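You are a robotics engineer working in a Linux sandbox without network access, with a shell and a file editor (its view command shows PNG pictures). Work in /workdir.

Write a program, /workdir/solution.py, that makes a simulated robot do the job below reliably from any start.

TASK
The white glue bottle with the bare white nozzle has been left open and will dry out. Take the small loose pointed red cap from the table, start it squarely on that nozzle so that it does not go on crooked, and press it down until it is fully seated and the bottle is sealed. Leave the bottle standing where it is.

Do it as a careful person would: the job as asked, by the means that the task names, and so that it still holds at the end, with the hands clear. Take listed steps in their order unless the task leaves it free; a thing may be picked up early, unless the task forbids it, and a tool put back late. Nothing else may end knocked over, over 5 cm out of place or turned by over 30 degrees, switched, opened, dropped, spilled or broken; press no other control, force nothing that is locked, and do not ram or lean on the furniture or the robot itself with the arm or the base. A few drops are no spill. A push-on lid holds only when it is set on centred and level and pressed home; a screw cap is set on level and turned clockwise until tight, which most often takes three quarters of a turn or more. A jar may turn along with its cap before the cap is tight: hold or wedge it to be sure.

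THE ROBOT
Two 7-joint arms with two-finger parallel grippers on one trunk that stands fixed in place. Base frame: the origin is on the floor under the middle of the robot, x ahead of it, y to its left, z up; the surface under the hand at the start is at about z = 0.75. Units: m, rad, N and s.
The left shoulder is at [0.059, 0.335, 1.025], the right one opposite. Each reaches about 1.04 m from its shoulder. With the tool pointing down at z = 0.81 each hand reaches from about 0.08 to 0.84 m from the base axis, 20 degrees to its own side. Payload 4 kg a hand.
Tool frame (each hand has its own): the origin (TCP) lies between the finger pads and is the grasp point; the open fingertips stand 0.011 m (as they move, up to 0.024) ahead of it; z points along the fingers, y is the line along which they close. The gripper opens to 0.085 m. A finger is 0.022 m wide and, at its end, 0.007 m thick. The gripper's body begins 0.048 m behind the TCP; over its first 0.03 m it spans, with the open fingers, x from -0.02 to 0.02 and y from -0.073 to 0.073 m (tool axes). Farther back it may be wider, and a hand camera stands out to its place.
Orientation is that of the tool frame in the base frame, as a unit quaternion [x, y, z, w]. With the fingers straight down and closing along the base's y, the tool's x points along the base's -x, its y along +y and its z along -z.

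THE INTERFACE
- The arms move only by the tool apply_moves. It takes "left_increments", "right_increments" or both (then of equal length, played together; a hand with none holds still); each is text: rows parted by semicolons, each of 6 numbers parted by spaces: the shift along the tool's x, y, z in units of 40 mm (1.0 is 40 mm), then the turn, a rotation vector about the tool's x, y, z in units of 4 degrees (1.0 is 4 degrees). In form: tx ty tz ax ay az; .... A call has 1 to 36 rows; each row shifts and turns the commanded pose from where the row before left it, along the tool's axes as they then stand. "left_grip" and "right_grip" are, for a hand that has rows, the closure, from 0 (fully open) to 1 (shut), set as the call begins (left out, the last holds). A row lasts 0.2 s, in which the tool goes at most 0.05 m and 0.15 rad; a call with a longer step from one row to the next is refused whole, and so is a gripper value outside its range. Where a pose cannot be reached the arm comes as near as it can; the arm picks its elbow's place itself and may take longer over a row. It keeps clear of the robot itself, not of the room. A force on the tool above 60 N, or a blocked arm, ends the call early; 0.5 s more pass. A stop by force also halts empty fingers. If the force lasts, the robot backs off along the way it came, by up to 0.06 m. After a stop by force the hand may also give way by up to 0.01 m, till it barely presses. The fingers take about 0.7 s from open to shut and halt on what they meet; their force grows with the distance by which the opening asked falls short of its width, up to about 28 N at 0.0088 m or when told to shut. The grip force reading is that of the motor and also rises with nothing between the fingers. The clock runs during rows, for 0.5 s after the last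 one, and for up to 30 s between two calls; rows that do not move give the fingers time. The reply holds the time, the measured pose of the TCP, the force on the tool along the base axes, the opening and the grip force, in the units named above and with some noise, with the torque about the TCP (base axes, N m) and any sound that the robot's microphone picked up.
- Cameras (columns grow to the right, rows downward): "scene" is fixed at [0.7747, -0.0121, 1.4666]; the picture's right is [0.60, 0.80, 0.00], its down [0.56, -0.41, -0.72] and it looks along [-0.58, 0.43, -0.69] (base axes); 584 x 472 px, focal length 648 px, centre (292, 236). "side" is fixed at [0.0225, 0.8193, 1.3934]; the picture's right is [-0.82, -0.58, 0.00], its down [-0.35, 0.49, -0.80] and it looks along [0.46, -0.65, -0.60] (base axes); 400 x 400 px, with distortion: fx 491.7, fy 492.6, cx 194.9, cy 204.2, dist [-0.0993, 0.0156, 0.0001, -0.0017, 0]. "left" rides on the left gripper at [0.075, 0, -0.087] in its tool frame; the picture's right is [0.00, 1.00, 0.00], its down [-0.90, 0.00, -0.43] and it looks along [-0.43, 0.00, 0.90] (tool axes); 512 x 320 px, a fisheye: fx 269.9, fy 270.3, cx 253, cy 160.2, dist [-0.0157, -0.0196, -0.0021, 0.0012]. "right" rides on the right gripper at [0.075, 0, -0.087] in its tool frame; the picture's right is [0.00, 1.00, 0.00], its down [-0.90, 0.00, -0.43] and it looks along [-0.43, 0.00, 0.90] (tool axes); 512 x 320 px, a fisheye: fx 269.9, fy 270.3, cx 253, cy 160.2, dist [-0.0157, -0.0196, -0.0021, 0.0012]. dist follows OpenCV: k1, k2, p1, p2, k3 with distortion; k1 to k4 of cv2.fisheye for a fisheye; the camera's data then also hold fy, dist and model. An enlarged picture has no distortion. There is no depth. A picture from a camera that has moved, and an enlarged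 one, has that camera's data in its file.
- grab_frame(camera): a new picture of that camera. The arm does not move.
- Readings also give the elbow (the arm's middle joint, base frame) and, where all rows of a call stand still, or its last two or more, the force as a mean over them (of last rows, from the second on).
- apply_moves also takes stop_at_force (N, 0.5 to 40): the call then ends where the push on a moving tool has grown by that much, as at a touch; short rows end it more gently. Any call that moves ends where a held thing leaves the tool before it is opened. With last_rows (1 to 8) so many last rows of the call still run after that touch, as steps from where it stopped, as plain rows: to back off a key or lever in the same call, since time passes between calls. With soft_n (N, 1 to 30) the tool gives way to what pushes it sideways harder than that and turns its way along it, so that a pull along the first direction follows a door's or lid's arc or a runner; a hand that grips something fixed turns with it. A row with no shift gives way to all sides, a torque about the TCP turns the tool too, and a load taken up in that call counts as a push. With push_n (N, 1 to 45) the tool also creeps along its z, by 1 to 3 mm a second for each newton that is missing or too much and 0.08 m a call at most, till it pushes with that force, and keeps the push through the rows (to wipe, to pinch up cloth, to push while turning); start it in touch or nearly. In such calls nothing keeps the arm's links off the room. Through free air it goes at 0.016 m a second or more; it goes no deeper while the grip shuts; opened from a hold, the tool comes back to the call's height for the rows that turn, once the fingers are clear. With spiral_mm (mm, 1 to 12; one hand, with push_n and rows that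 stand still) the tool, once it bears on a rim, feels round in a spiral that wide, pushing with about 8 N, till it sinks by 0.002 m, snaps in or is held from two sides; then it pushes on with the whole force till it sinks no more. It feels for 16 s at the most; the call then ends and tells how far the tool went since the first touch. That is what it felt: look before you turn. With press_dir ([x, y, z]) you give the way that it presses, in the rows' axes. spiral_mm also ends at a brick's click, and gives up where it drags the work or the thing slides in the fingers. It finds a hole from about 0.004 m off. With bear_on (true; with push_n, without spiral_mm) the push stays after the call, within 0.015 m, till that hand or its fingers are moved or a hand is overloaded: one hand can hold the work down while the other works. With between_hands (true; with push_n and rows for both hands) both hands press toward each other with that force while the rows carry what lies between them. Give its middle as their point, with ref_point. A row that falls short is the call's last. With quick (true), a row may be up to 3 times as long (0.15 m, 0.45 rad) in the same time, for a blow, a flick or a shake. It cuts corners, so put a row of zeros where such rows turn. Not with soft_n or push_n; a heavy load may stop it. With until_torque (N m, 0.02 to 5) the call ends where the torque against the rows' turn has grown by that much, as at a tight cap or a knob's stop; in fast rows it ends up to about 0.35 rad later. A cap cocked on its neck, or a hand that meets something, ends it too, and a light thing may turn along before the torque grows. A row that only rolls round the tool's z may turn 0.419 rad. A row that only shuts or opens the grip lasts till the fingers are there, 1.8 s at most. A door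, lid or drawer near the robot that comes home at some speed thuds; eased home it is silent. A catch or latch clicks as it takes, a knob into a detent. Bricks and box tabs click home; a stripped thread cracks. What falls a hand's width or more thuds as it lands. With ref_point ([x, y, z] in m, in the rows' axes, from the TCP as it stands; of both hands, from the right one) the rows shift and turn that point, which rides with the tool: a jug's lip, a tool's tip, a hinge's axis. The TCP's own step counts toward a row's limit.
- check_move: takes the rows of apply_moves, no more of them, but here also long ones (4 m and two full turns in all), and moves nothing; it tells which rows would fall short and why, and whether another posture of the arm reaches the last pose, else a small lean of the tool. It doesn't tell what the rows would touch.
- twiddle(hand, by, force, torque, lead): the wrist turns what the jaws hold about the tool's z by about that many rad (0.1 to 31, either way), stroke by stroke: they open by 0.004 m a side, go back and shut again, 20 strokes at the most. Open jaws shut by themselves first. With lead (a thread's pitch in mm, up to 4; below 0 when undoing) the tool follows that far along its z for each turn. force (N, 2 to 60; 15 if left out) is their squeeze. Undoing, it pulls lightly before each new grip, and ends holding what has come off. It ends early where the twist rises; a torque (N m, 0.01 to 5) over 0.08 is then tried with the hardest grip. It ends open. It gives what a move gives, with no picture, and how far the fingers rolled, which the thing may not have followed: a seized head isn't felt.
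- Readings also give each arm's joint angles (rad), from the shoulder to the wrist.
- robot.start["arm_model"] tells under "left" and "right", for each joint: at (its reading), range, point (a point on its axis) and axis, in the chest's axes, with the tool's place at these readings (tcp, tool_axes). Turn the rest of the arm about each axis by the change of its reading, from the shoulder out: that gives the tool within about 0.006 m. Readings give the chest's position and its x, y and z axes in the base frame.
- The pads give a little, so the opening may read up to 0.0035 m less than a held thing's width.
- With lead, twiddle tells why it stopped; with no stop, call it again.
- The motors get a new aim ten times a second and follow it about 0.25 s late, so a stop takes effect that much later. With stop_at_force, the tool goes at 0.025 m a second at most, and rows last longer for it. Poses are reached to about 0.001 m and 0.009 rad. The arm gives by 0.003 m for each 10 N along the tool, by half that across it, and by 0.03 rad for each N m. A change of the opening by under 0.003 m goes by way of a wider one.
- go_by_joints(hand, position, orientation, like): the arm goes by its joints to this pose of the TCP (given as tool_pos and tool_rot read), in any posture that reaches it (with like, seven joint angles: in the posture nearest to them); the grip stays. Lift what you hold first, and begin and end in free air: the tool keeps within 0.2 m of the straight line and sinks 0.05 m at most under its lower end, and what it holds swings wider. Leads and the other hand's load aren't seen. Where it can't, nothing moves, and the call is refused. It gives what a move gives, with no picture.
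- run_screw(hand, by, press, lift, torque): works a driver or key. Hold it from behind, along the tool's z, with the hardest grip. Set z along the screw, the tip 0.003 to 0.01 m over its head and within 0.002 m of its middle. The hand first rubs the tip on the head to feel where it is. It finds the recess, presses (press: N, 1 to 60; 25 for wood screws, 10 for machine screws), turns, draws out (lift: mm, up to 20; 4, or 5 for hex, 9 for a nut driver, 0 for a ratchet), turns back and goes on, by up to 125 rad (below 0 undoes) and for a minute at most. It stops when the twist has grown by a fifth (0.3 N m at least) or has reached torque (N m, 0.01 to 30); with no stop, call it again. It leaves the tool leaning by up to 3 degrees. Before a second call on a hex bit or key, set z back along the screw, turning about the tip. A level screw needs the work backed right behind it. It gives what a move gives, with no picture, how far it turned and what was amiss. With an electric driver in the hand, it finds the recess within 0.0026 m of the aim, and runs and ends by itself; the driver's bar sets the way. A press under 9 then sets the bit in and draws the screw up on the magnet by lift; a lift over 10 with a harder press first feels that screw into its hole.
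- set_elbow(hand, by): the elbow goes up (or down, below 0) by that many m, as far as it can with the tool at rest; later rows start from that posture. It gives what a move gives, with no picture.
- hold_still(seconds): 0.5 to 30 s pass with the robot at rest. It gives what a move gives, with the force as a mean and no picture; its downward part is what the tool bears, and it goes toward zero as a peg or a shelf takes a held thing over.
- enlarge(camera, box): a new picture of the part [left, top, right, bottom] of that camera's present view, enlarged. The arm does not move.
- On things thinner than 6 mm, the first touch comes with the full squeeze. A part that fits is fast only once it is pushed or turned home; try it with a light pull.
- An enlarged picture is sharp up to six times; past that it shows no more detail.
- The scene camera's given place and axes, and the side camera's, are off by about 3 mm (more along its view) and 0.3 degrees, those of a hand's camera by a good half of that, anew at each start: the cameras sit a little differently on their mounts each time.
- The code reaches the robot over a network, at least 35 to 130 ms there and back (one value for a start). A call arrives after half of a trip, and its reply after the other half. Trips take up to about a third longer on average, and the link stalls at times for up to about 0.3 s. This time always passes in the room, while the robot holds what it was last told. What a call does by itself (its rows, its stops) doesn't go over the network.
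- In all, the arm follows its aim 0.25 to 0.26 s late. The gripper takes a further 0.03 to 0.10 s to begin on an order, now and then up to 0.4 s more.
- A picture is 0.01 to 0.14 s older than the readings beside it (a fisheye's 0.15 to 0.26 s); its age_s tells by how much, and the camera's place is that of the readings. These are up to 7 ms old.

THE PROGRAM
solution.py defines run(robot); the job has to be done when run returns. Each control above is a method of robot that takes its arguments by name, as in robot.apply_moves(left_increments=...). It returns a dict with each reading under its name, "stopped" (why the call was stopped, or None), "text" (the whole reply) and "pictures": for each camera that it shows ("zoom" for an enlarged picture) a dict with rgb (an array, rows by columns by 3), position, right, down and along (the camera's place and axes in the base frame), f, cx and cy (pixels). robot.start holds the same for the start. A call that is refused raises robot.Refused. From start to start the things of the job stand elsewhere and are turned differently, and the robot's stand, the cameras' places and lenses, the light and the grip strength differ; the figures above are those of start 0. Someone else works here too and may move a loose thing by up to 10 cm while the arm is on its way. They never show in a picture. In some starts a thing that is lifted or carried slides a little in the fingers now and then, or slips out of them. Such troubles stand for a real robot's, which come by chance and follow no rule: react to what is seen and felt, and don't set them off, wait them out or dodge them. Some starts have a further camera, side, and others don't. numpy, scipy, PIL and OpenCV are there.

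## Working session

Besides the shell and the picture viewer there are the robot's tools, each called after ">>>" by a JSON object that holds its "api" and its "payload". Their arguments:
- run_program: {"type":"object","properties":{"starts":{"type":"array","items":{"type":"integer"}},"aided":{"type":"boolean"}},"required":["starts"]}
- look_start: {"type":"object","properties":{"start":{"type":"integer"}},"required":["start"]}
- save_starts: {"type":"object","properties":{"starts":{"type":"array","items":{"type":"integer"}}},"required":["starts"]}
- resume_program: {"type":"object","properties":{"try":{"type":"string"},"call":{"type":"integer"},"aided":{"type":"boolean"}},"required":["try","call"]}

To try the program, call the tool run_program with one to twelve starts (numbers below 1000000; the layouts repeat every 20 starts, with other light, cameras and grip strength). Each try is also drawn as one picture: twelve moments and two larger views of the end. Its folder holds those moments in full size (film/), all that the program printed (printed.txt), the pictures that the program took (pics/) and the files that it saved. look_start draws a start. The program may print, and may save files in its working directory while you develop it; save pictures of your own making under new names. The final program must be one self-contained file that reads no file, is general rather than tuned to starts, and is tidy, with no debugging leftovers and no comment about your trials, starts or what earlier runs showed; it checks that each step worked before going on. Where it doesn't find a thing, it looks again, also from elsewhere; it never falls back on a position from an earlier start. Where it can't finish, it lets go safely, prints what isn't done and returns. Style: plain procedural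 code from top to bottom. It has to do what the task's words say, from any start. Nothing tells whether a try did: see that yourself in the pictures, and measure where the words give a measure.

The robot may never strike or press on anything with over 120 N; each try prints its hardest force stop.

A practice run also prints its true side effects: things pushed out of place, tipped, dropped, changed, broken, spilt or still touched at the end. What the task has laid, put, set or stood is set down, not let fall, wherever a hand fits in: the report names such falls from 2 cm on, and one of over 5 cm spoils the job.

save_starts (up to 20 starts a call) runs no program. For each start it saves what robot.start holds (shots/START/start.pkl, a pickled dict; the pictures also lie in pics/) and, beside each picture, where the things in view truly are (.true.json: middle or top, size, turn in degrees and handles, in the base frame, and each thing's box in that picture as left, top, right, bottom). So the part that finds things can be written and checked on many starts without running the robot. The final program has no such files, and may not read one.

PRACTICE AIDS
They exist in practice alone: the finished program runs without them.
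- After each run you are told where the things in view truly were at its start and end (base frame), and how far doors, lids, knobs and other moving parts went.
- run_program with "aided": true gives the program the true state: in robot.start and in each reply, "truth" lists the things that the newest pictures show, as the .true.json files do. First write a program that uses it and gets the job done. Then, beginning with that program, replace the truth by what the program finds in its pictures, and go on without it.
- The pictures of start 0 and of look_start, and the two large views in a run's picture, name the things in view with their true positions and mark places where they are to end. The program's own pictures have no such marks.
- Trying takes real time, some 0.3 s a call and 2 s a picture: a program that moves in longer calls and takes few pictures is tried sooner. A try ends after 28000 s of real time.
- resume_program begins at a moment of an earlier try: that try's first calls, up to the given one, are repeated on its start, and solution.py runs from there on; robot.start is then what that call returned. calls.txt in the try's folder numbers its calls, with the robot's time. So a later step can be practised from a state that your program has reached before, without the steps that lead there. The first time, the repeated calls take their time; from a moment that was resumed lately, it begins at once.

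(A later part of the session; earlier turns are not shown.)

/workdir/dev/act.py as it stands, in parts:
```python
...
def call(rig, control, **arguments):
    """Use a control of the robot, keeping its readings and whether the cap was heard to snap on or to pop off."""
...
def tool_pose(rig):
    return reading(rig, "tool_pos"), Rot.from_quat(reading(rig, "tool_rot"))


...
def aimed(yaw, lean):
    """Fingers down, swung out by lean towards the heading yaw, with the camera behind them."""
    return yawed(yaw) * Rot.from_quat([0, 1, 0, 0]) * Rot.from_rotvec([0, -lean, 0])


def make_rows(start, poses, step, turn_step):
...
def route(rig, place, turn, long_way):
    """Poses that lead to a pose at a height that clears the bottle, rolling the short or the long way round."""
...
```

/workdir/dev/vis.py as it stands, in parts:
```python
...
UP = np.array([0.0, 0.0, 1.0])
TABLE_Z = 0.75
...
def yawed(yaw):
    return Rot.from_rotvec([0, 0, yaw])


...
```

```bash
cd /workdir; cat dev/debug.py; cat dev/inject.py; cat dev/mode.py; cat dev/sum.py; ls runs | tail -8; ls runs/021_start44; sed -n 1,200p runs/021_start41/log.txt | cut -c1-220
```

```text
import pickle, time, builtins
_S={'n':0,'rig':None,'truth':{},'fits':[]}
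_LOG=open('log.txt','w')
def log(*a): builtins.print(*a,file=_LOG,flush=True)
def _f(v):
    if isinstance(v,Rot): return 'R'+str(np.round(v.apply([0,0,1.]),2).tolist())
    if isinstance(v,np.ndarray): return str(np.round(v,4).tolist()) if v.size<8 else '..'
    if isinstance(v,(tuple,list)): return '('+','.join(_f(x) for x in v[:6])+')'
    if isinstance(v,dict): return '{}'
    if isinstance(v,float): return '%.3g'%v
    return str(v)
def _tr(names=('spare glue cap',)):
    t=_S['truth']; return ' T '+' '.join('%s t%s'%(t[n]['centre'],t[n]['tilt']) for n in names if n in t) if t else ''
_call=call
def call(rig,control,**a):
    _S['rig']=rig
    r=_call(rig,control,**a)
    if control=='enlarge': _S['zoom']=r['pictures']['zoom']
    for t in r.get('truth') or []: _S['truth'][t['name']]=t
    odd=[l[:90] for l in r['text'].split('\n') if not l.startswith(('left_','right_','chest','time_s','taken','left joints','right joints'))]
    if control not in('enlarge','grab_frame') and (odd or r.get('stopped')): log('   !',r.get('time_s'),odd,r[rig['hand']+'_tool_pos'],r[rig['hand']+'_ft_force'],r[rig['hand']+'_gripper_width'])
    return r
def _draw(cam,p,r,parts,txt):
    im=(255*(cam['rgb'][...,::-1]/255)**.7).astype(np.uint8).copy(); pts,n=outlines(cam,p,r,parts)
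    for u in project(cam,p+r.apply(pts)): cv2.circle(im,tuple(np.rint(u).astype(int).tolist()),1,(0,255,0),-1)
    cv2.putText(im,txt,(5,im.shape[0]-8),0,.9,(0,255,255),2); _S['n']+=1
    cv2.imwrite('fit%03d.jpg'%_S['n'],im); return _S['n']
def _wrap(name,extra=None):
    fn=globals()[name]
    def w(*a,**k):
        _S['fits']=[]
        r=fn(*a,**k); rig=_S['rig']; fits=_S['fits']; _S['fits']=[]; s=''
        if fits:
            v,b,parts=fits[-1] if name=='measure_cap_on_bottle' else max(fits,key=lambda f:f[1][2])
            s='#%d sh %s'%(_draw(v,b[0],b[1],parts,'%.2f'%b[2]),' '.join('%d'%(100*f[1][2]) for f in fits[:22]))
        log(rig['now']['time_s'] if rig else 0,name,'' if name=='resting_fits' else _f(r),s,extra(a,r) if extra else '')
        return r
    globals()[name]=w
def _held(a,r):
    if _S['truth'] and holding(a[0]) and _S.get('zoom') is not None:
        v={k:x for k,x in _S['zoom'].items() if k in('rgb','position','right','down','along','f','cx','cy')}
        pickle.dump(dict(view=v,tool=tool_pose(a[0]),taken=a[1],width=reading(a[0],'gripper_width'),truth=_S['truth'].get('spare glue cap'),got=r),open('held%03d.pkl'%_S['n'],'wb'))
    if r is None: return ''
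    p,R=tool_pose(a[0]); ax=R.apply(r[1]); c=p+R.apply(r[0])+0.0125*ax
    return 'c %s t%.1f w %.4f'%(_f(c),np.degrees(np.arccos(ax[2])),reading(a[0],'gripper_width'))+_tr()
_mb=match_bottle
def match_bottle(views,middle,half,step,yaws,parts=BOTTLE):
    r=_mb(views,middle,half,step,yaws,parts)
    if parts is not BOTTLE and len(parts)==3: log('     match %.2f'%r[0],_f(r[1]),'#%d'%_draw(views[0],r[1],yawed(r[2]),parts,'m %.2f'%r[0]),_tr(['spare glue bottle']))
    return r
_fp=fit_pose
def fit_pose(views,parts,*a):
    r=_fp(views,parts,*a); _S['fits'].append((views[0],r,parts)); return r
_wrap('resting_fits',lambda a,r:a[1])
for _n in ('find_cap','measure_loose_cap','measure_cap_on_bottle'): _wrap(_n,lambda a,r:_tr())
_wrap('measure_nozzle',lambda a,r:_tr(['spare glue bottle']))
for _n in ('travel_to_best','lift_cap','lower_onto_nozzle','press_home','make_room','sweep_clear','let_go','seat_cap'): _wrap(_n,lambda a,r:_f(reading(a[0],'tool_pos'))+_f(reading(a[0],'ft_force'))+_tr())
_wrap('measure_held_cap',_held)
_ir=in_reach
def in_reach(rig,poses):
    r=_ir(rig,poses)
    if not r:
        rows=make_rows(tool_pose(rig),poses,0.12,0.6)
        try: t=rig['robot'].check_move(**{rig['hand']+'_increments':';'.join(rows)})['text']
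        except Exception as e: t=str(e)
        log('     noreach',rig['hand'],_f(poses[-1]),len(rows),t[t.find('('):][:80])
    return r
_son=start_on_nozzle
_I={'left':1}
def start_on_nozzle(rig,taken):
    if _I['left']<=0: return _son(rig,taken)
    _I['left']-=1
    g=np.random.default_rng(int(abs(sum(rig['robot'].start['left_joint angles']))*1e4)+SEED)
    p,R=tool_pose(rig); foot=rig['bottle'][0]
    for _ in range(3000):
        if MODE=='lie':
            f=g.uniform(0,max(0.01,1-0.1/np.linalg.norm((foot-p)[:2]))); q=p+f*(foot-p); q[2]=0.85
            a=g.uniform(0,2*np.pi); T=Rot.from_rotvec(0.8*np.array([np.cos(a),np.sin(a),0]))*R
            if bottle_gap(rig,q,T)<0.02: continue
        elif MODE=='tight':
            v=g.uniform(-.05,.05,2); d=np.linalg.norm(np.maximum(np.abs(v)-[.0285,.015],0))
            if not .014<d<.022 or (yawed(rig['bottle'][1]).apply([*v,0]))@unit(foot*[1,1,0])<0: continue
            T=aimed(g.uniform(-3.14,3.14),g.uniform(0,.6))*yawed(g.uniform(-.3,.3)); q=foot+yawed(rig['bottle'][1]).apply([*v,.012])-T.apply(taken[0])
            if bottle_gap(rig,q,T)<.004 or strain(rig,rig['hand'],q+.1*UP,T)>12: continue
        else:
            a=g.uniform(0,2*np.pi); m=foot+g.uniform(0.008,0.035)*np.array([np.cos(a),np.sin(a),0])+0.15*UP
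            q,T=squared_up(taken,R,m)
        if travel(rig,q,T): break
    set_opening(rig,OPENING); call(rig,'hold_still',seconds=2); rise_to(rig,0.2)
    log('INJECT',_f(q),_tr(('spare glue cap','spare glue bottle')))
    return False

_pc=pick_cap
def pick_cap(rig,cap):
    if MODE=='tight' and _I['left']==0:
        _I['left']=-1; sweep_clear(rig,cap); return None
    return _pc(rig,cap)
MODE='tight'; SEED=0
import sys,glob,re
for d in sorted(glob.glob('/workdir/runs/%s_start*'%sys.argv[1]),key=lambda x:int(x.split('start')[1])):
    L=open(d+'/log.txt').read().split('\n')
    ev=[]
    for l in L:
        if 'left the tool' in l: ev.append('SLIP')
        elif 'heard: snap' in l: ev.append('snap%.0f'%float(re.findall(r'(-?[\d.]+)\] [\d.]+$',l)[0]))
        elif 'out of reach' in l: ev.append('OOR')
        elif ' find_cap None' in l: ev.append('nocap')
        elif ' find_cap ' in l: ev.append('stand' if re.search(r', (1\.0|0\.99\d*)\]\)',l) else 'LYING')
        elif ' sweep_clear' in l: ev.append('SWEEP')
        elif 'heard: pop' in l: ev.append('POP')
        elif ' make_room' in l: ev.append('ROOM')
        elif re.search(r' (lift_cap|measure_held_cap|measure_nozzle|measure_cap_on_bottle|travel_to_best|measure_loose_cap) None',l): ev.append(l.split()[1].replace('measure_','')+'-')
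        elif 'lower_onto_nozzle False' in l: ev.append('lower-')
        elif 'measure_cap_on_bottle' in l:
            m=re.search(r'\],([-\d.e]+),([-\d.e]+)\)',l); ev.append('g%.1f/%.0f'%(1000*float(m[1]),57*float(m[2])))
    print(d.split('/')[-1],'noreach%d'%sum('noreach' in l for l in L),' '.join(ev),'|',open(d+'/printed.txt').read().strip()[-45:])
020_start108
020_start109
021_start40
021_start41
021_start44
021_start47
021_start49
021_start52
calls.txt
film
film.png
fit001.jpg
fit002.jpg
fit003.jpg
fit004.jpg
fit005.jpg
fit006.jpg
fit007.jpg
fit008.jpg
fit009.jpg
fit010.jpg
fit011.jpg
fit012.jpg
fit013.jpg
fit014.jpg
fit015.jpg
fit016.jpg
fit017.jpg
fit018.jpg
fit019.jpg
fit020.jpg
fit021.jpg
fit022.jpg
fit023.jpg
fit024.jpg
fit025.jpg
fit026.jpg
fit027.jpg
fit028.jpg
fit029.jpg
fit030.jpg
fit031.jpg
fit032.jpg
fit033.jpg
fit034.jpg
fit035.jpg
fit036.jpg
held008.pkl
held027.pkl
held028.pkl
held030.pkl
log.txt
pics
printed.txt
solution.py
     match 0.35 [0.58, -0.1122, 0.75] #1  T [0.585, -0.121, 0.814] t0
0.0 resting_fits  #2 sh 99 39 34 25 32 36 39 31 32 44 scene
0.0 resting_fits  #3 sh 98 25 58 60 27 33 46 33 42 30 side
0.0 find_cap ([0.7291, 0.1215, 0.748],[0.0013, -0.0024, 1.0])   T 
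28.4 travel_to_best (0.302,left,[0.7229, 0.1237, 0.7763],R[0.32, -0.12, -0.94],-0.349,0.349)  [0.7217, 0.1233, 0.9157][0.1, -0.4, -0.4] T [0.735, 0.113, 0.763] t0
     match 0.35 [0.58, -0.1122, 0.75] #4  T [0.585, -0.121, 0.814] t0
30.6 resting_fits  #5 sh 100 left
30.6 measure_loose_cap ([0.7359, 0.1139, 0.7478],[0.0008, -0.0019, 1.0])   T [0.735, 0.113, 0.763] t0
38.8 resting_fits  #6 sh 100 left
38.8 measure_loose_cap ([0.7364, 0.1135, 0.7489],[0.0013, 0.001, 1.0])   T [0.735, 0.113, 0.763] t0
42.6 resting_fits  #7 sh 99 left
42.6 measure_loose_cap ([0.7365, 0.1134, 0.7494],[-0.0009, 0.0008, 1.0])   T [0.735, 0.113, 0.763] t0
   ! 45.3 ['stopped in row 9 (left hand): the force on the tool changed by as much as was asked; the c'] [0.729, 0.1162, 0.7754] [-0.3, 0.2, 0.4] 0.0361
51.0 measure_held_cap ([0.0027, 0.0006, 0.0275],[-0.3502, 0.0037, -0.9367]) #8 sh 68 77 60 69 74 58 c [0.7365, 0.1135, 0.775] t0.7 w 0.0151 T [0.735, 0.113, 0.776] t1
51.0 lift_cap ([0.0027, 0.0006, 0.0275],[-0.3502, 0.0037, -0.9367])  [0.7297, 0.1153, 0.7892][0.1, 0.2, 0.0] T [0.735, 0.113, 0.776] t1
     noreach left ([0.59, -0.0567, 0.7886],R[0.03, -0.36, -0.93]) 11 (row 7: joint 7 at its end (1 is at the shoulder); short by 0.025 m and 0.122 ra
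INJECT [0.59, -0.0567, 0.7886]  T [0.589, -0.062, 0.763] t0 [0.585, -0.121, 0.814] t0
77.4 let_go None  [0.589, -0.0553, 0.9528][0.6, 0.5, -0.2] T [0.589, -0.062, 0.763] t0
     match 0.33 [0.58, -0.1122, 0.75] #9  T [0.585, -0.121, 0.814] t0
77.4 resting_fits  #10 sh 100 62 62 23 33 42 30 43 35 20 scene
77.4 resting_fits  #11 sh 100 32 99 100 26 32 50 40 53 32 side
77.4 find_cap ([0.5818, -0.0534, 0.7477],[0.0073, -0.0013, 1.0])   T [0.589, -0.062, 0.763] t0
85.7 travel_to_best (0.562,left,[0.5526, -0.0627, 0.7763],R[0.17, -0.3, -0.94],[0.0693, 0.04, 0.0])  [0.5516, -0.0623, 0.9152][-0.1, -0.4, 0.2] T [0.589, -0.062, 0.763] t0
85.7 resting_fits  #12 sh 100 left
85.7 measure_loose_cap ([0.5904, -0.0611, 0.7482],[0.0029, -0.0023, 1.0])   T [0.589, -0.062, 0.763] t0
   ! 103.2 ['stopped in row 8 (left hand): the force on the tool changed by as much as was asked; the c'] [0.5788, -0.0599, 0.7816] [0.1, 0.3, 0.3] 0.0
106.9 sweep_clear True  [0.58, -0.0605, 0.939][0.2, -0.2, -0.2] T [0.592, -0.061, 0.763] t0
108.9 let_go None  [0.58, -0.0605, 0.9389][0.4, -0.2, 0.5] T [0.592, -0.061, 0.763] t0
     match 0.34 [0.58, -0.1122, 0.75] #13  T [0.585, -0.121, 0.814] t0
108.9 resting_fits  #14 sh 100 60 57 25 31 44 34 43 33 19 scene
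108.9 resting_fits  #15 sh 100 28 100 100 28 32 48 34 53 31 side
108.9 find_cap ([0.5845, -0.0524, 0.7479],[0.0076, -0.0023, 1.0])   T [0.592, -0.061, 0.763] t0
114.5 travel_to_best (2.4,left,[0.5846, -0.0458, 0.7763],R[0.0, -0.34, -0.94],-1.57,0.349)  [0.5837, -0.0457, 0.9165][0.0, 0.2, -0.5] T [0.592, -0.061, 0.763] t0
     match 0.32 [0.58, -0.1122, 0.75] #16  T [0.585, -0.121, 0.814] t0
116.1 resting_fits  #17 sh 98 left
116.1 measure_loose_cap ([0.5931, -0.0603, 0.7481],[0.0031, -0.0022, 1.0])   T [0.592, -0.061, 0.763] t0
124.3 resting_fits  #18 sh 99 left
124.3 measure_loose_cap ([0.5929, -0.0607, 0.7492],[-0.0014, -0.003, 1.0])   T [0.592, -0.061, 0.763] t0
129.4 resting_fits  #19 sh 99 left
129.4 measure_loose_cap ([0.593, -0.0611, 0.7492],[-0.0005, -0.0046, 1.0])   T [0.592, -0.061, 0.763] t0
   ! 131.9 ['stopped in row 8 (left hand): the force on the tool changed by as much as was asked; the c'] [0.5931, -0.0547, 0.7752] [-0.4, 0.5, 0.7] 0.0361
137.8 measure_held_cap ([0.0034, 0.0011, 0.0278],[-0.3479, 0.0132, -0.9375]) #20 sh 60 78 69 59 76 73 c [0.5943, -0.061, 0.775] t1.0 w 0.0151 T [0.593, -0.061, 0.776] t1
137.8 lift_cap ([0.0034, 0.0011, 0.0278],[-0.3479, 0.0132, -0.9375])  [0.5931, -0.0546, 0.7898][-0.5, -0.5, -0.7] T [0.593, -0.061, 0.776] t1
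142.1 travel_to_best (0.365,left,[0.5755, -0.1073, 0.8858],R[0.18, -0.29, -0.94])  [0.5746, -0.1064, 0.9299][-0.7, -0.5, -1.1] T [0.578, -0.111, 0.916] t1
142.1 measure_held_cap ([0.0036, 0.0014, 0.0272],[-0.3364, 0.0035, -0.9417]) #21 sh 67 80 77 70 81 78 c [0.579, -0.1108, 0.9157] t1.0 w 0.0151 T [0.578, -0.111, 0.916] t1
142.1 measure_nozzle [0.5855, -0.1198, 0.7499] #22 sh 88  T [0.585, -0.121, 0.814] t0
147.2 measure_held_cap ([0.0034, 0.0015, 0.0271],[-0.3328, 0.0014, -0.943]) #23 sh 68 81 78 69 80 78 c [0.585, -0.1198, 0.9026] t1.3 w 0.0151 T [0.584, -0.121, 0.903] t1
147.2 measure_nozzle [0.5855, -0.1198, 0.7499] #24 sh 90  T [0.585, -0.121, 0.814] t0
   ! 154.7 ['stopped in row 8 (left hand): the force on the tool changed by as much as was asked; the c'] [0.5807, -0.1154, 0.8865] [0.4, -0.6, 0.7] 0.0151
155.8 lower_onto_nozzle True  [0.5806, -0.1154, 0.8865][0.2, -0.3, 0.4] T [0.584, -0.12, 0.873] t1
172.4 travel_to_best (2.5,right,[0.5855, -0.1198, 0.9076],R[0.0, 0.0, -1.0],0.349,0)  [0.5844, -0.1186, 0.9279][-0.7, 0.3, 0.0] T [0.584, -0.121, 0.873] t0
172.4 measure_cap_on_bottle ([0.5847, -0.1203, 0.7479],0.000873,0.00373) #25 sh 90 99  T [0.584, -0.121, 0.873] t0
   ! 183.0 ['heard: snap', 'stopped in row 22 (right hand): the force on the tool changed by as much as was asked; the'] [0.5849, -0.121, 0.9081] [0.7, -0.5, 0.7] 0.0
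184.1 press_home None  [0.5843, -0.1212, 0.9081][1.2, -0.4, 3.1] T [0.584, -0.121, 0.872] t0
187.3 measure_cap_on_bottle ([0.5848, -0.1198, 0.748],-9.98e-06,0.00386) #26 sh 90 96  T [0.584, -0.121, 0.872] t0
187.3 seat_cap True  [0.5845, -0.1208, 0.9278][0.8, 0.3, -0.7] T [0.584, -0.121, 0.872] t0
190.5 let_go None  [0.5847, -0.1209, 0.9394][-0.5, -0.9, 0.0] T [0.584, -0.121, 0.872] t0
```

```bash
cd /workdir; cut -c1-200 runs/021_start44/log.txt | uniq -c | head -220
```

```text
      1      match 0.32 [0.5394, -0.2298, 0.75] #1  T [0.545, -0.221, 0.814] t0
      1 0.0 resting_fits  #2 sh 78 37 14 78 77 24 26 35 27 44 scene
      1 0.0 resting_fits  #3 sh 100 29 19 50 46 24 28 72 73 23 side
      1 0.0 find_cap ([0.7314, 0.0435, 0.7505],[0.0006, 0.0001, 1.0])   T [0.735, 0.042, 0.763] t0
      1 28.4 travel_to_best (0.532,left,[0.7252, 0.0458, 0.7763],R[0.32, -0.12, -0.94],-0.349,0.349)  [0.7248, 0.0445, 0.9168][0.0, 0.4, 0.4] T [0.735, 0.042, 0.763] t0
      1      match 0.33 [0.5394, -0.2298, 0.75] #4  T [0.545, -0.221, 0.814] t0
      1 30.4 resting_fits  #5 sh 94 left
      1 30.4 measure_loose_cap ([0.7374, 0.0415, 0.7486],[-0.0017, -0.0025, 1.0])   T [0.735, 0.042, 0.763] t0
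      1 40.0 resting_fits  #6 sh 99 left
      1 40.0 measure_loose_cap ([0.7366, 0.0412, 0.7513],[-0.0037, -0.0033, 1.0])   T [0.735, 0.042, 0.763] t0
      1 45.1 resting_fits  #7 sh 99 left
      1 45.1 measure_loose_cap ([0.7367, 0.0413, 0.7519],[-0.0055, -0.0012, 1.0])   T [0.735, 0.042, 0.763] t0
      1    ! 47.4 ['stopped in row 6 (left hand): the force on the tool changed by as much as was asked; the c'] [0.7301, 0.0443, 0.7757] [0.5, -0.3, -0.5] 0.0357
      1 53.3 measure_held_cap ([0.0021, -0.0002, 0.0251],[-0.3314, -0.1027, -0.9379]) #8 sh 93 82 70 88 82 42 c [0.7352, 0.0402, 0.7772] t5.9 w 0.0143 T [0.735, 0.041, 0.775] t5
      1 53.3 lift_cap ([0.0021, -0.0002, 0.0251],[-0.3314, -0.1027, -0.9379])  [0.7296, 0.0438, 0.7891][1.1, -0.4, 0.7] T [0.735, 0.041, 0.775] t5
      1      noreach left ([0.559, -0.1788, 0.7866],R[0.06, -0.3, -0.95]) 11 (row 7: joint 7 at its end (1 is at the shoulder); short by 0.048 m and 0.192 ra
      1 INJECT [0.559, -0.1788, 0.7866]  T [0.561, -0.183, 0.763] t0 [0.546, -0.222, 0.814] t0
      1 78.3 let_go None  [0.558, -0.1759, 0.9506][0.1, -0.6, 0.7] T [0.561, -0.183, 0.763] t0
      1      match 0.26 [0.5394, -0.2298, 0.75] #9  T [0.546, -0.222, 0.814] t0
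      1 78.3 resting_fits  #10 sh 99 33 31 67 63 22 16 47 47 21 scene
      1 78.3 resting_fits   side
      1 78.3 resting_fits  #11 sh 69 57 47 31 22 28 59 41 36 20 right
      1 78.3 resting_fits  #12 sh 84 32 34 44 55 34 32 34 35 39 left
      1 78.3 find_cap ([0.555, -0.1862, 0.7503],[0.0031, -0.004, 1.0])   T [0.561, -0.183, 0.763] t0
      1 87.2 travel_to_best (2.95,left,[0.5207, -0.1798, 0.7763],R[0.17, -0.47, -0.87],[0.0752, 0.0274, 0.0])  [0.5224, -0.1814, 0.9166][0.2, 0.7, 0.0] T [0.561, -0.183, 0.763] t0
      1 87.2 resting_fits  #13 sh 99 left
      1 87.2 measure_loose_cap ([0.5622, -0.1847, 0.7491],[0.002, -0.005, 1.0])   T [0.561, -0.183, 0.763] t0
      1 111.7 sweep_clear True  [0.6054, -0.1506, 0.939][-0.3, 0.1, 0.5] T [0.594, -0.184, 0.756] t97
      1 113.7 let_go None  [0.6054, -0.1506, 0.939][-0.2, 0.0, -0.1] T [0.594, -0.184, 0.756] t97
      1      match 0.10 [0.5394, -0.2298, 0.75] #14  T [0.546, -0.222, 0.814] t0
      1      match 0.12 [0.5394, -0.2298, 0.75] #15  T [0.546, -0.222, 0.814] t0
      1      match 0.29 [0.5458, -0.2154, 0.75] #16  T [0.546, -0.222, 0.814] t0
      1 113.7 resting_fits  #17 sh 34 39 53 27 25 98 98 22 37 40 scene
      1 113.7 resting_fits  #18 sh 46 48 46 41 30 99 99 30 44 64 side
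      1 113.7 find_cap ([0.5759, -0.1851, 0.7594],[0.9922, 0.053, -0.1131])   T [0.594, -0.184, 0.756] t97
      2 113.7 travel_to_best None  [0.6054, -0.1506, 0.939][-0.2, 0.0, -0.1] T [0.594, -0.184, 0.756] t97
      1 122.7 travel_to_best (9.82,left,[0.5584, -0.1618, 0.7763],R[-0.09, -0.49, -0.87],[0.0788, -0.0139, 0.0])  [0.5576, -0.163, 0.918][0.4, 0.4, 0.4] T [0.594, -0.184, 0.756] t97
      1 122.7 resting_fits  #19 sh 99 left
      1 122.7 measure_loose_cap ([0.5817, -0.1853, 0.7574],[0.9933, 0.0246, -0.1133])   T [0.594, -0.184, 0.756] t97
      1    ! 140.7 ['stopped in row 16 (left hand): the force on the tool changed by as much as was asked; the '] [0.6157, -0.1707, 0.7807] [0.3, 0.2, -1.2] 0.0
      1 144.6 sweep_clear True  [0.6151, -0.171, 0.939][0.5, -0.3, 0.1] T [0.631, -0.198, 0.756] t97
      1 144.6 make_room None  [0.6151, -0.171, 0.939][0.5, -0.3, 0.1] T [0.631, -0.198, 0.756] t97
      1 146.7 let_go None  [0.6151, -0.171, 0.9389][-0.4, -0.4, -0.1] T [0.631, -0.198, 0.756] t97
      1      match 0.28 [0.5394, -0.2298, 0.75] #20  T [0.546, -0.222, 0.814] t0
      1 146.7 resting_fits  #21 sh 19 30 59 29 100 100 100 24 17 53 scene
      1 146.7 resting_fits  #22 sh 27 48 47 31 51 100 100 24 44 55 side
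      1 146.7 find_cap ([0.6135, -0.1956, 0.7595],[0.9601, -0.2532, -0.1185])   T [0.631, -0.198, 0.756] t97
      1      noreach right ([0.6253, -0.1988, 0.7755],R[-0.17, 0.04, -0.98]) 10 (row 4: joint 6, 7 at its end (1 is at the shoulder); short by 0.063 m and 0.454
      1 166.7 travel_to_best (9.3,right,[0.6253, -0.1988, 0.7755],R[-0.17, 0.04, -0.98],2.88,0.175)  [0.6252, -0.1995, 0.9126][-0.7, 1.0, 0.2] T [0.631, -0.198, 0.756] t97
      1      match 0.29 [0.5394, -0.2298, 0.75] #23  T [0.546, -0.222, 0.814] t0
      1 169.0 resting_fits  #24 sh 100 right
      1 169.0 measure_loose_cap ([0.6163, -0.1939, 0.7522],[0.9528, -0.279, -0.1199])   T [0.631, -0.198, 0.756] t97
      1 177.1 resting_fits  #25 sh 100 right
      1 177.1 measure_loose_cap ([0.6165, -0.1942, 0.754],[0.9517, -0.2822, -0.1207])   T [0.631, -0.198, 0.756] t97
      1 183.5 resting_fits  #26 sh 98 right
      1 183.5 measure_loose_cap ([0.6162, -0.1941, 0.7539],[0.9525, -0.2787, -0.1232])   T [0.631, -0.198, 0.756] t97
      1    ! 189.6 ['stopped in row 7 (right hand): the force on the tool changed by as much as was asked; the '] [0.6278, -0.1972, 0.7744] [-0.2, 0.2, 0.1] 0.0366
      1 195.2 measure_held_cap ([-0.0081, 0.0002, 0.0233],[0.9992, 0.0198, -0.0352]) #27 sh 75 80 70 74 78 71 c [0.6291, -0.1976, 0.7652] t98.2 w 0.0156 T [0.631, -0.198, 0.768] t98
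      1 195.2 lift_cap ([-0.0081, 0.0002, 0.0233],[0.9992, 0.0198, -0.0352])  [0.6289, -0.1971, 0.7884][0.0, 0.6, 0.3] T [0.631, -0.198, 0.768] t98
      1      noreach right ([0.5192, -0.2188, 0.8675],R[0.89, -0.46, -0.04]) 10 (row 9: the arm would meet the robot's body; short by 0.031 m and 0.0 rad; anoth
      1 214.4 travel_to_best (2.83,right,[0.5192, -0.2188, 0.8675],R[0.89, -0.46, -0.04])  [0.5187, -0.2194, 0.9117][0.0, -0.1, -0.3] T [0.536, -0.23, 0.917] t6
      1 214.4 measure_held_cap ([-0.0093, 0.0001, 0.0231],[0.9917, 0.1284, 0.0059]) #28 sh 46 87 95 46 86 98 c [0.5385, -0.2317, 0.9139] t6.7 w 0.0153 T [0.536, -0.23, 0.917] t6
      1 214.4 measure_nozzle [0.5483, -0.2235, 0.7467] #29 sh 69  T [0.546, -0.222, 0.814] t0
      1 221.2 measure_held_cap ([-0.0093, 0.0003, 0.023],[0.9902, 0.1394, -0.0055]) #30 sh 40 86 94 40 88 94 c [0.548, -0.2229, 0.8983] t0.9 w 0.0153 T [0.546, -0.221, 0.901] t1
      1 221.2 measure_nozzle [0.5472, -0.2235, 0.7481] #31 sh 78  T [0.546, -0.222, 0.814] t0
      1    ! 227.8 ['stopped in row 3 (right hand): the force on the tool changed by as much as was asked; the '] [0.5279, -0.2117, 0.8715] [0.2, 0.0, 1.7] 0.0153
      1 228.9 lower_onto_nozzle True  [0.5279, -0.2117, 0.8715][-0.5, -0.4, 0.0] T [0.545, -0.222, 0.877] t1
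      1      noreach right ([0.5472, -0.2235, 0.9076],R[0.0, 0.0, -1.0]) 9 (row 1: joint 7 at its end (1 is at the shoulder); short by 0.048 m and 0.017 ra
      1      noreach right ([0.5472, -0.2235, 0.9076],R[0.0, 0.0, -1.0]) 15 (row 1: joint 7 at its end (1 is at the shoulder); short by 0.048 m and 0.017 ra
      1      noreach right ([0.5472, -0.2235, 0.9076],R[0.0, 0.0, -1.0]) 9 (row 1: joint 7 at its end (1 is at the shoulder); short by 0.048 m and 0.017 ra
      1      noreach right ([0.5472, -0.2235, 0.9076],R[0.0, 0.0, -1.0]) 15 (row 1: joint 7 at its end (1 is at the shoulder); short by 0.048 m and 0.017 ra
      1      noreach right ([0.5472, -0.2235, 0.9076],R[0.0, 0.0, -1.0]) 9 (row 1: joint 7 at its end (1 is at the shoulder); short by 0.048 m and 0.017 ra
      1      noreach right ([0.5472, -0.2235, 0.9076],R[0.0, 0.0, -1.0]) 15 (row 1: joint 7 at its end (1 is at the shoulder); short by 0.048 m and 0.017 ra
      1      noreach right ([0.5472, -0.2235, 0.9076],R[0.0, 0.0, -1.0]) 9 (row 1: joint 7 at its end (1 is at the shoulder); short by 0.048 m and 0.017 ra
      1      noreach right ([0.5472, -0.2235, 0.9076],R[0.0, 0.0, -1.0]) 15 (row 1: joint 7 at its end (1 is at the shoulder); short by 0.048 m and 0.017 ra
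      1      noreach right ([0.5472, -0.2235, 0.9076],R[0.0, 0.0, -1.0]) 9 (row 1: joint 7 at its end (1 is at the shoulder); short by 0.048 m and 0.017 ra
      1      noreach right ([0.5472, -0.2235, 0.9076],R[0.0, 0.0, -1.0]) 15 (row 1: joint 7 at its end (1 is at the shoulder); short by 0.048 m and 0.017 ra
      1      noreach right ([0.5472, -0.2235, 0.9076],R[0.0, 0.0, -1.0]) 9 (row 1: joint 7 at its end (1 is at the shoulder); short by 0.048 m and 0.017 ra
      1      noreach right ([0.5472, -0.2235, 0.9076],R[0.0, 0.0, -1.0]) 15 (row 1: joint 7 at its end (1 is at the shoulder); short by 0.048 m and 0.017 ra
      3      noreach right ([0.5472, -0.2235, 0.9076],R[0.0, 0.0, -1.0]) 9 (row 1: joint 7 at its end (1 is at the shoulder); short by 0.048 m and 0.017 ra
      1      noreach right ([0.5472, -0.2235, 0.9076],R[0.0, 0.0, -1.0]) 15 (row 1: joint 7 at its end (1 is at the shoulder); short by 0.048 m and 0.017 ra
      1      noreach right ([0.5472, -0.2235, 0.9076],R[0.0, 0.0, -1.0]) 9 (row 1: joint 7 at its end (1 is at the shoulder); short by 0.048 m and 0.017 ra
      1      noreach right ([0.5472, -0.2235, 0.9076],R[0.0, 0.0, -1.0]) 15 (row 1: joint 7 at its end (1 is at the shoulder); short by 0.048 m and 0.017 ra
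      1      noreach right ([0.5472, -0.2235, 0.9076],R[0.0, 0.0, -1.0]) 9 (row 1: joint 7 at its end (1 is at the shoulder); short by 0.048 m and 0.017 ra
      1      noreach right ([0.5472, -0.2235, 0.9076],R[0.0, 0.0, -1.0]) 15 (row 1: joint 7 at its end (1 is at the shoulder); short by 0.048 m and 0.017 ra
      1      noreach right ([0.5472, -0.2235, 0.9076],R[0.0, 0.0, -1.0]) 9 (row 1: joint 7 at its end (1 is at the shoulder); short by 0.048 m and 0.017 ra
      1      noreach right ([0.5472, -0.2235, 0.9076],R[0.0, 0.0, -1.0]) 15 (row 1: joint 7 at its end (1 is at the shoulder); short by 0.048 m and 0.017 ra
      1      noreach right ([0.5472, -0.2235, 0.9076],R[0.0, 0.0, -1.0]) 9 (row 1: joint 7 at its end (1 is at the shoulder); short by 0.048 m and 0.017 ra
      1      noreach right ([0.5472, -0.2235, 0.9076],R[0.0, 0.0, -1.0]) 15 (row 1: joint 7 at its end (1 is at the shoulder); short by 0.048 m and 0.017 ra
      1      noreach right ([0.5472, -0.2235, 0.9076],R[0.0, 0.0, -1.0]) 9 (row 1: joint 7 at its end (1 is at the shoulder); short by 0.048 m and 0.017 ra
      1      noreach right ([0.5472, -0.2235, 0.9076],R[0.0, 0.0, -1.0]) 15 (row 1: joint 7 at its end (1 is at the shoulder); short by 0.048 m and 0.017 ra
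      1      noreach right ([0.5472, -0.2235, 0.9076],R[0.0, 0.0, -1.0]) 9 (row 1: joint 7 at its end (1 is at the shoulder); short by 0.048 m and 0.017 ra
      1      noreach right ([0.5472, -0.2235, 0.9076],R[0.0, 0.0, -1.0]) 15 (row 1: joint 7 at its end (1 is at the shoulder); short by 0.048 m and 0.017 ra
      1      noreach right ([0.36, -0.42, 1.13],R[0.0, 0.0, -1.0]) 9 (row 1: joint 7 at its end (1 is at the shoulder); short by 0.048 m and 0.017 ra
      1      noreach right ([0.36, -0.42, 1.13],R[0.0, 0.0, -1.0]) 15 (row 1: joint 7 at its end (1 is at the shoulder); short by 0.048 m and 0.017 ra
      1    ! 242.4 ['right hand out of reach, approached as far as the arm can: row 1 (row 1: joint 7 at its en'] [0.528, -0.2135, 0.9312] [-0.8, 0.8, -0.2] 0.0363
      1    ! 251.0 ['stops so far: 1', 'stopped in row 34 (left hand): the arm was blocked (hand on the other arm); the commanded '] [0.525, -0.1778, 0.9309] [1.1, -0.3, 2.0] 0.0365
      1    ! 252.1 ['stops so far: 1'] [0.5253, -0.1772, 0.9315] [0.6, 2.5, 3.3] 0.0359
      1 252.1 travel_to_best (10,left,[0.545, -0.221, 0.9074],R[0.09, -0.11, -0.99],-0.873,0.14)  [0.5253, -0.1772, 0.9315][0.6, 2.5, 3.3] T [0.546, -0.222, 0.873] t0
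      1 252.1 measure_cap_on_bottle None #32 sh 61 40  T [0.546, -0.222, 0.873] t0
      1 252.1 seat_cap False  [0.5253, -0.1772, 0.9315][0.6, 2.5, 3.3] T [0.546, -0.222, 0.873] t0
      1      match 0.18 [0.5392, -0.2299, 0.75] #33  T [0.546, -0.222, 0.814] t0
      1      match 0.22 [0.5392, -0.2299, 0.75] #34  T [0.546, -0.222, 0.814] t0
      1    ! 260.6 ['stops so far: 1'] [0.3574, 0.4198, 1.1299] [-0.2, 0.2, 1.1] 0.0359
      1    ! 268.6 ['stops so far: 1'] [0.5386, -0.2302, 0.9276] [-0.1, 0.2, 0.7] 0.0363
      1 268.6 travel_to_best (2.5,right,[0.5392, -0.2299, 0.9076],R[0.0, 0.0, -1.0],0.175,0)  [0.5386, -0.2302, 0.9276][-0.1, 0.2, 0.7] T [0.546, -0.222, 0.873] t0
      1 268.6 measure_cap_on_bottle ([0.5484, -0.2211, 0.7473],0.0017,0.0181) #35 sh 87 99  T [0.546, -0.222, 0.873] t0
      1    ! 270.9 ['stops so far: 1'] [0.5386, -0.2302, 0.9277] [1.4, 0.5, -0.5] 0.0003
      1    ! 272.6 ['stops so far: 1'] [0.5485, -0.2204, 0.9202] [-0.2, 0.4, 0.2] 0.0003
      1    ! 273.8 ['stops so far: 1'] [0.5483, -0.2213, 0.9214] [-0.7, -0.2, 0.0] 0.0003
      1    ! 275.3 ['stops so far: 1'] [0.5489, -0.2206, 0.9119] [0.2, -1.2, 0.4] 0.0003
      1    ! 276.5 ['stops so far: 1'] [0.5489, -0.2206, 0.9119] [0.6, 0.0, -0.5] 0.0003
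      1    ! 277.7 ['stops so far: 1'] [0.5487, -0.2217, 0.9117] [0.6, 0.1, -0.3] 0.0003
      1    ! 282.4 ['heard: snap', 'stops so far: 1', 'stopped in row 20 (right hand): the force on the tool changed by as much as was asked; the'] [0.549, -0.2222, 0.9082] [-0.2, 0.6, 1.3] 0.0003
      1    ! 283.6 ['stops so far: 1'] [0.5491, -0.2218, 0.9083] [0.8, -0.6, 2.9] 0.0003
      1 283.6 press_home None  [0.5491, -0.2218, 0.9083][0.8, -0.6, 2.9] T [0.546, -0.221, 0.872] t0
      1    ! 284.8 ['stops so far: 1'] [0.5482, -0.2199, 0.9263] [-1.1, 0.1, -0.4] 0.0003
      1    ! 286.9 ['stops so far: 1'] [0.5485, -0.2199, 0.926] [0.4, 0.2, 0.0] 0.036
      1 286.9 measure_cap_on_bottle ([0.5485, -0.2216, 0.7465],0.000406,0.0136) #36 sh 89 91  T [0.546, -0.222, 0.872] t0
      1 286.9 seat_cap True  [0.5485, -0.2199, 0.926][0.4, 0.2, 0.0] T [0.546, -0.222, 0.872] t0
      1    ! 288.9 ['stops so far: 1'] [0.5485, -0.2199, 0.926] [-0.4, 0.2, -0.1] 0.036
      1    ! 290.1 ['stops so far: 1'] [0.5476, -0.2199, 0.9411] [1.2, 0.6, 0.0] 0.036
      1 290.1 let_go None  [0.5476, -0.2199, 0.9411][1.2, 0.6, 0.0] T [0.546, -0.222, 0.872] t0
      1    ! 291.9 ['stops so far: 1'] [0.5492, -0.2208, 1.0106] [0.5, 0.2, -0.1] 0.036
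```

```bash
cd /workdir; grep -n "" runs/021_start44/calls.txt | awk 'NR>=225 && NR<=300' | cut -c1-160 | head -90; wc -l runs/021_start44/calls.txt
```

```text
225:225 273.8 s apply_moves
226:226 275.3 s apply_moves
227:227 276.5 s apply_moves
228:228 277.7 s apply_moves
229:229 282.4 s apply_moves
230:230 283.6 s hold_still
231:231 284.8 s apply_moves
232:232 286.9 s apply_moves
233:233 287.0 s enlarge
234:234 288.9 s apply_moves
235:235 290.1 s apply_moves
236:236 291.9 s apply_moves
236 runs/021_start44/calls.txt
```

View /workdir/runs/021_start44/film.png

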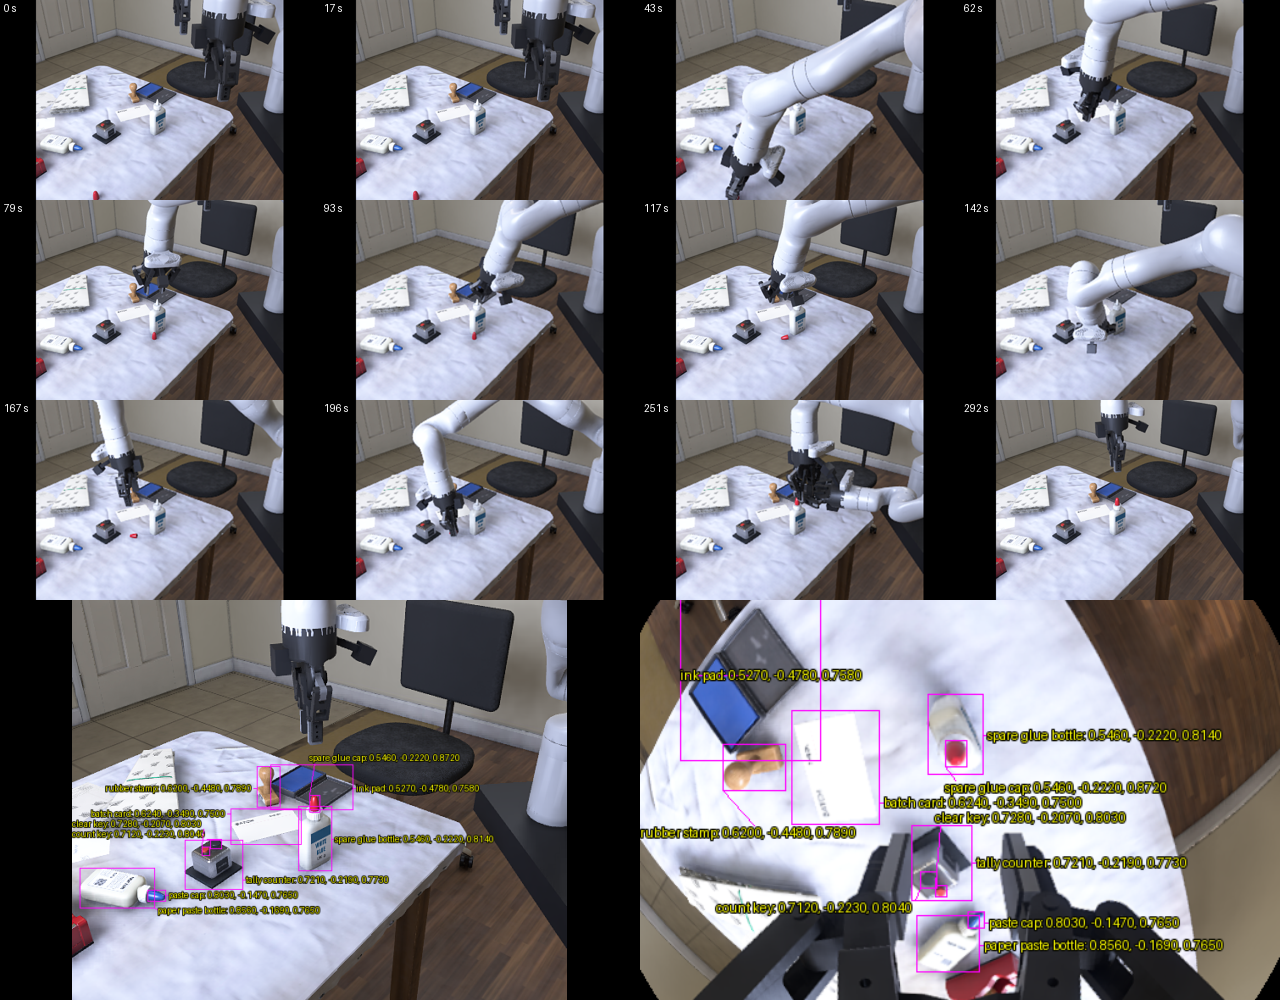

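```bash
cd /workdir; awk '$2>=220 && $2<=262' runs/021_start44/calls.txt | cut -c1-120 | awk '{printf "%s | ", $0} END {print ""}'; python3 - <<'E'
import pickle
s=pickle.load(open('/workdir/shots/0/start.pkl','rb')) if __import__('os').path.exists('/workdir/shots/0/start.pkl') else None
if s is None:
    import glob; print(glob.glob('/workdir/shots/*')[:5])
else:
    print(s['arm_model']['right']); print([k for k in s])
E
```

```text
141 220.0 s apply_moves | 142 221.2 s apply_moves | 143 221.3 s enlarge | 144 222.0 s enlarge | 145 224.2 s apply_moves | 146 226.5 s apply_moves | 147 227.8 s apply_moves | 148 228.9 s hold_still | 149 231.2 s apply_moves | 150 233.2 s apply_moves | 151 233.3 s check_move | 152 233.4 s check_move | 153 233.6 s check_move | 154 233.8 s check_move | 155 233.9 s check_move | 156 234.1 s check_move | 157 234.2 s check_move | 158 234.3 s check_move | 159 234.4 s check_move | 160 234.6 s check_move | 161 234.7 s check_move | 162 234.8 s check_move | 163 234.9 s check_move | 164 235.1 s check_move | 165 235.2 s check_move | 166 235.3 s check_move | 167 235.5 s check_move | 168 235.6 s check_move | 169 235.7 s check_move | 170 235.9 s check_move | 171 236.0 s check_move | 172 236.1 s check_move | 173 236.3 s check_move | 174 236.4 s check_move | 175 236.6 s check_move | 176 236.7 s check_move | 177 236.9 s check_move | 178 237.0 s check_move | 179 237.2 s check_move | 180 237.3 s check_move | 181 237.4 s check_move | 182 237.5 s check_move | 183 237.7 s check_move | 184 237.8 s check_move | 185 237.9 s check_move | 186 238.1 s check_move | 187 238.2 s check_move | 188 238.3 s check_move | 189 238.4 s check_move | 190 238.6 s check_move | 191 238.8 s check_move | 192 238.9 s check_move | 193 239.0 s check_move | 194 239.1 s check_move | 195 239.3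 s check_move | 196 239.4 s check_move | 197 239.6 s check_move | 198 239.8 s check_move | 199 239.9 s check_move | 200 240.1 s check_move | 201 240.2 s check_move | 202 240.3 s check_move | 203 240.5 s check_move | 204 240.7 s check_move | 205 240.8 s check_move | 206 241.0 s check_move | 207 241.1 s check_move | 208 241.2 s check_move | 209 241.4 s check_move | 210 241.5 s check_move | 211 242.4 s apply_moves | 212 243.5 s hold_still | 213 243.7 s check_move | 214 251.0 s apply_moves | 215 252.1 s hold_still | 216 252.2 s enlarge | 217 252.6 s enlarge | 218 253.1 s check_move | 219 260.6 s apply_moves | 220 260.7 s check_move | 
{'at': [0.90338, 0.49375, 0.01466, 1.38632, -0.00733, 1.26135, 2.25374], 'range': [[-3.05433, 3.05433], [-2.19911, 2.19911], [-3.05433, 3.05433], [0.03491, 2.53073], [-3.05433, 3.05433], [-2.04204, 2.04204], [-3.05433, 3.05433]], 'point': [[0.06, -0.33, -0.1284], [0.0642, -0.3333, 0.0], [0.131, -0.259, 0.1852], [0.1877, -0.1766, 0.3705], [0.308, -0.0186, 0.307], [0.3715, 0.0598, 0.2747], [0.3714, 0.06, 0.1073]], 'axis': [[0.0, 0.0, 1.0], [-0.7854, 0.619, 0.0], [-0.2934, -0.3722, -0.8805], [-0.7773, 0.6291, -0.007], [-0.6009, -0.7391, 0.3043], [-0.7759, 0.6309, 0.0], [-0.0001, -0.0001, 1.0]], 'slides': [False, False, False, False, False, False, False], 'tcp': [0.3714, 0.06, -0.0348], 'tool_axes': [[-1.0, -0.0003, -0.0001], [-0.0003, 1.0, 0.0001], [0.0001, 0.0001, -1.0]]}
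['stopped', 'text', 'time_s', 'left_tool_pos', 'left_tool_rot', 'left_ft_force', 'left_torque', 'left_gripper_width', 'left_grasp_force', 'left_joint angles', 'left_elbow', 'right_tool_pos', 'right_tool_rot', 'right_ft_force', 'right_torque', 'right_gripper_width', 'right_grasp_force', 'right_joint angles', 'right_elbow', 'chest position', 'chest axes', 'pictures', 'arm_model']
```

```bash
cd /workdir; cat > dev/probe.py <<'E'

def run(robot):
    rig = {"robot": robot, "now": dict(robot.start), "hand": "right", "table": TABLE_Z, "bottle": None}
    r = call(rig, "hold_still", seconds=0.5)
    print(r["right_joint angles"], r["right_elbow"], r["right_tool_pos"], r["right_tool_rot"])
    p, R = tool_pose(rig)
    def chk(name, poses):
        rows = make_rows(tool_pose(rig), poses, 0.12, 0.6)
        t = robot.check_move(right_increments=";".join(rows))["text"]
        print(name, t[:330])
    chk("up", [(p + 0.05 * UP, R)])
    chk("up small", [(p + 0.01 * UP, R)])
    chk("back", [(p - 0.06 * R.apply(UP), R)])
    chk("back up", [(p - 0.06 * R.apply(UP) + 0.05 * UP, R)])
    for a in (-0.3, 0.3):
        chk("roll %s" % a, [(p + 0.05 * UP, R * yawed(a))])
    rest = np.array([0.36, -0.42, 1.13])
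    for lw in (False, True):
        poses = route(rig, rest, aimed(0, 0), lw)
        print([np.round(q[0], 3).tolist() for q in poses])
        chk("route %s" % lw, poses)
        chk("route skip %s" % lw, poses[1:])
    t = aimed(0, 0)
    r = call(rig, "go_by_joints", hand="right", position=rest.tolist(), orientation=t.as_quat().tolist())
    print(r["text"])
E
cat dev/vis.py dev/act.py dev/probe.py > solution.py
```

```text
(no output)
```

>>> {"api": "resume_program", "payload": {"try": "021_start44", "call": 150, "aided": true}}

```text
start 44: the program ran to its end; ended at 239 s after 12 calls; force stops 0; side effects: spare glue/cap tipped; picture: runs/022_start44/film.png
truly, at the start (base frame, m): spare glue bottle middle [0.545, -0.221, 0.814], turned 37.0 degrees; batch card middle [0.624, -0.349, 0.75], turned -163.0 degrees; count key middle [0.712, -0.223, 0.804], slid to -0.0 (shut 0.0, open 0.006); rubber stamp middle [0.62, -0.448, 0.789], turned 107.0 degrees; clear key middle [0.728, -0.207, 0.803], slid to -0.0 (shut 0.0, open 0.006); ink pad middle [0.527, -0.478, 0.758], turned 45.0 degrees; tally counter middle [0.721, -0.219, 0.773], turned 45.0 degrees; spare glue cap middle [0.735, 0.042, 0.763], turned 45.0 degrees
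truly, at the end (base frame, m): spare glue bottle middle [0.546, -0.222, 0.814], turned 35.0 degrees; ink pad middle [0.527, -0.478, 0.758], turned 45.0 degrees; rubber stamp middle [0.62, -0.448, 0.789], turned 107.0 degrees
truly, parts that move: count key slides from 0 (shut) to 6 (open) mm: -0 at the start, -0 to -0 on the way, -0 at the end; clear key slides from 0 (shut) to 6 (open) mm: -0 at the start, -0 to -0 on the way, -0 at the end; tape roll turns from 0 (shut) to 360 (open) degrees: -0 at the start, -0 to -0 on the way, -0 at the end
[1.676, 1.424, 1.056, 2.253, 1.585, 0.515, 3.065] [0.0206, 0.0859, 1.0822] [0.526, -0.2126, 0.932] [0.691, -0.122, 0.679, 0.214]
up every row is in reach
up small every row is in reach
back right hand would fall short: row 1 (row 1: joint 7 at its end (1 is at the shoulder); short by 0.053 m and 0.0 rad; another posture of the arm reaches the last pose)
back up right hand would fall short: row 1 (row 1: joint 7 at its end (1 is at the shoulder); short by 0.071 m and 0.0 rad; another posture of the arm reaches the last pose)
roll -0.3 right hand would fall short: row 1 (row 1: joint 7 at its end (1 is at the shoulder); short by 0.045 m and 0.279 rad; another posture of the arm reaches the last pose)
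roll 0.3 every row is in reach
[[0.526, -0.213, 0.978], [0.498, -0.247, 0.965], [0.471, -0.282, 0.998], [0.443, -0.316, 1.031], [0.415, -0.351, 1.064], [0.388, -0.385, 1.097], [0.36, -0.42, 1.13], [0.36, -0.42, 1.13]]
route False right hand would fall short: row 3 (row 3: the arm would meet the robot's body; short by 0.045 m and 0.436 rad; another posture of the arm reaches the last pose)
route skip False every row is in reach
[[0.526, -0.213, 0.978], [0.498, -0.247, 0.965], [0.471, -0.282, 0.998], [0.443, -0.316, 1.031], [0.415, -0.351, 1.064], [0.388, -0.385, 1.097], [0.36, -0.42, 1.13], [0.36, -0.42, 1.13]]
route True right hand would fall short: row 4, 5, 6, 7, 8, 9, 10, 11, 12, 13, 14 (row 4: the arm would meet the robot's body; short by 0.012 m and 0.122 rad; another posture of the arm reaches the last pose)
route skip True right hand would fall short: row 3, 4, 5, 6, 7, 8, 9, 10, 11, 12, 13 (row 3: the arm would meet the robot's body; short by 0.011 m and 0.14 rad; another posture of the arm reaches the last pose)
time_s: 238.6
left_tool_pos: [0.368, 0.412, 1.1283]
left_tool_rot: [0.001, 1.0, -0.003, -0.002]
left_ft_force: [-0.6, -0.4, 0.0]
left_torque: [0.0, 0.0, 0.01]
left_gripper_width: 0.036
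left_grasp_force: 0.1
left_joint angles: [0.745, -0.019, 1.012, 1.606, 0.01, 1.552, -2.873]
left_elbow: [0.0667, 0.3351, 1.445]
right_tool_pos: [0.36, -0.42, 1.1295]
right_tool_rot: [0.001, 1.0, -0.002, 0.002]
right_ft_force: [0.0, -0.1, -0.3]
right_torque: [-0.02, -0.03, -0.03]
right_gripper_width: 0.0358
right_grasp_force: 0.0
right_joint angles: [1.475, -0.41, 1.253, 1.625, 0.394, 1.642, 2.923]
right_elbow: [0.0533, -0.4934, 1.413]
chest position: [-0.0, -0.0, 1.0247]
chest axes: [[1.0, 0.0, 0.0], [0.0, 1.0, 0.0], [0.0, 0.0, 1.0]]
```

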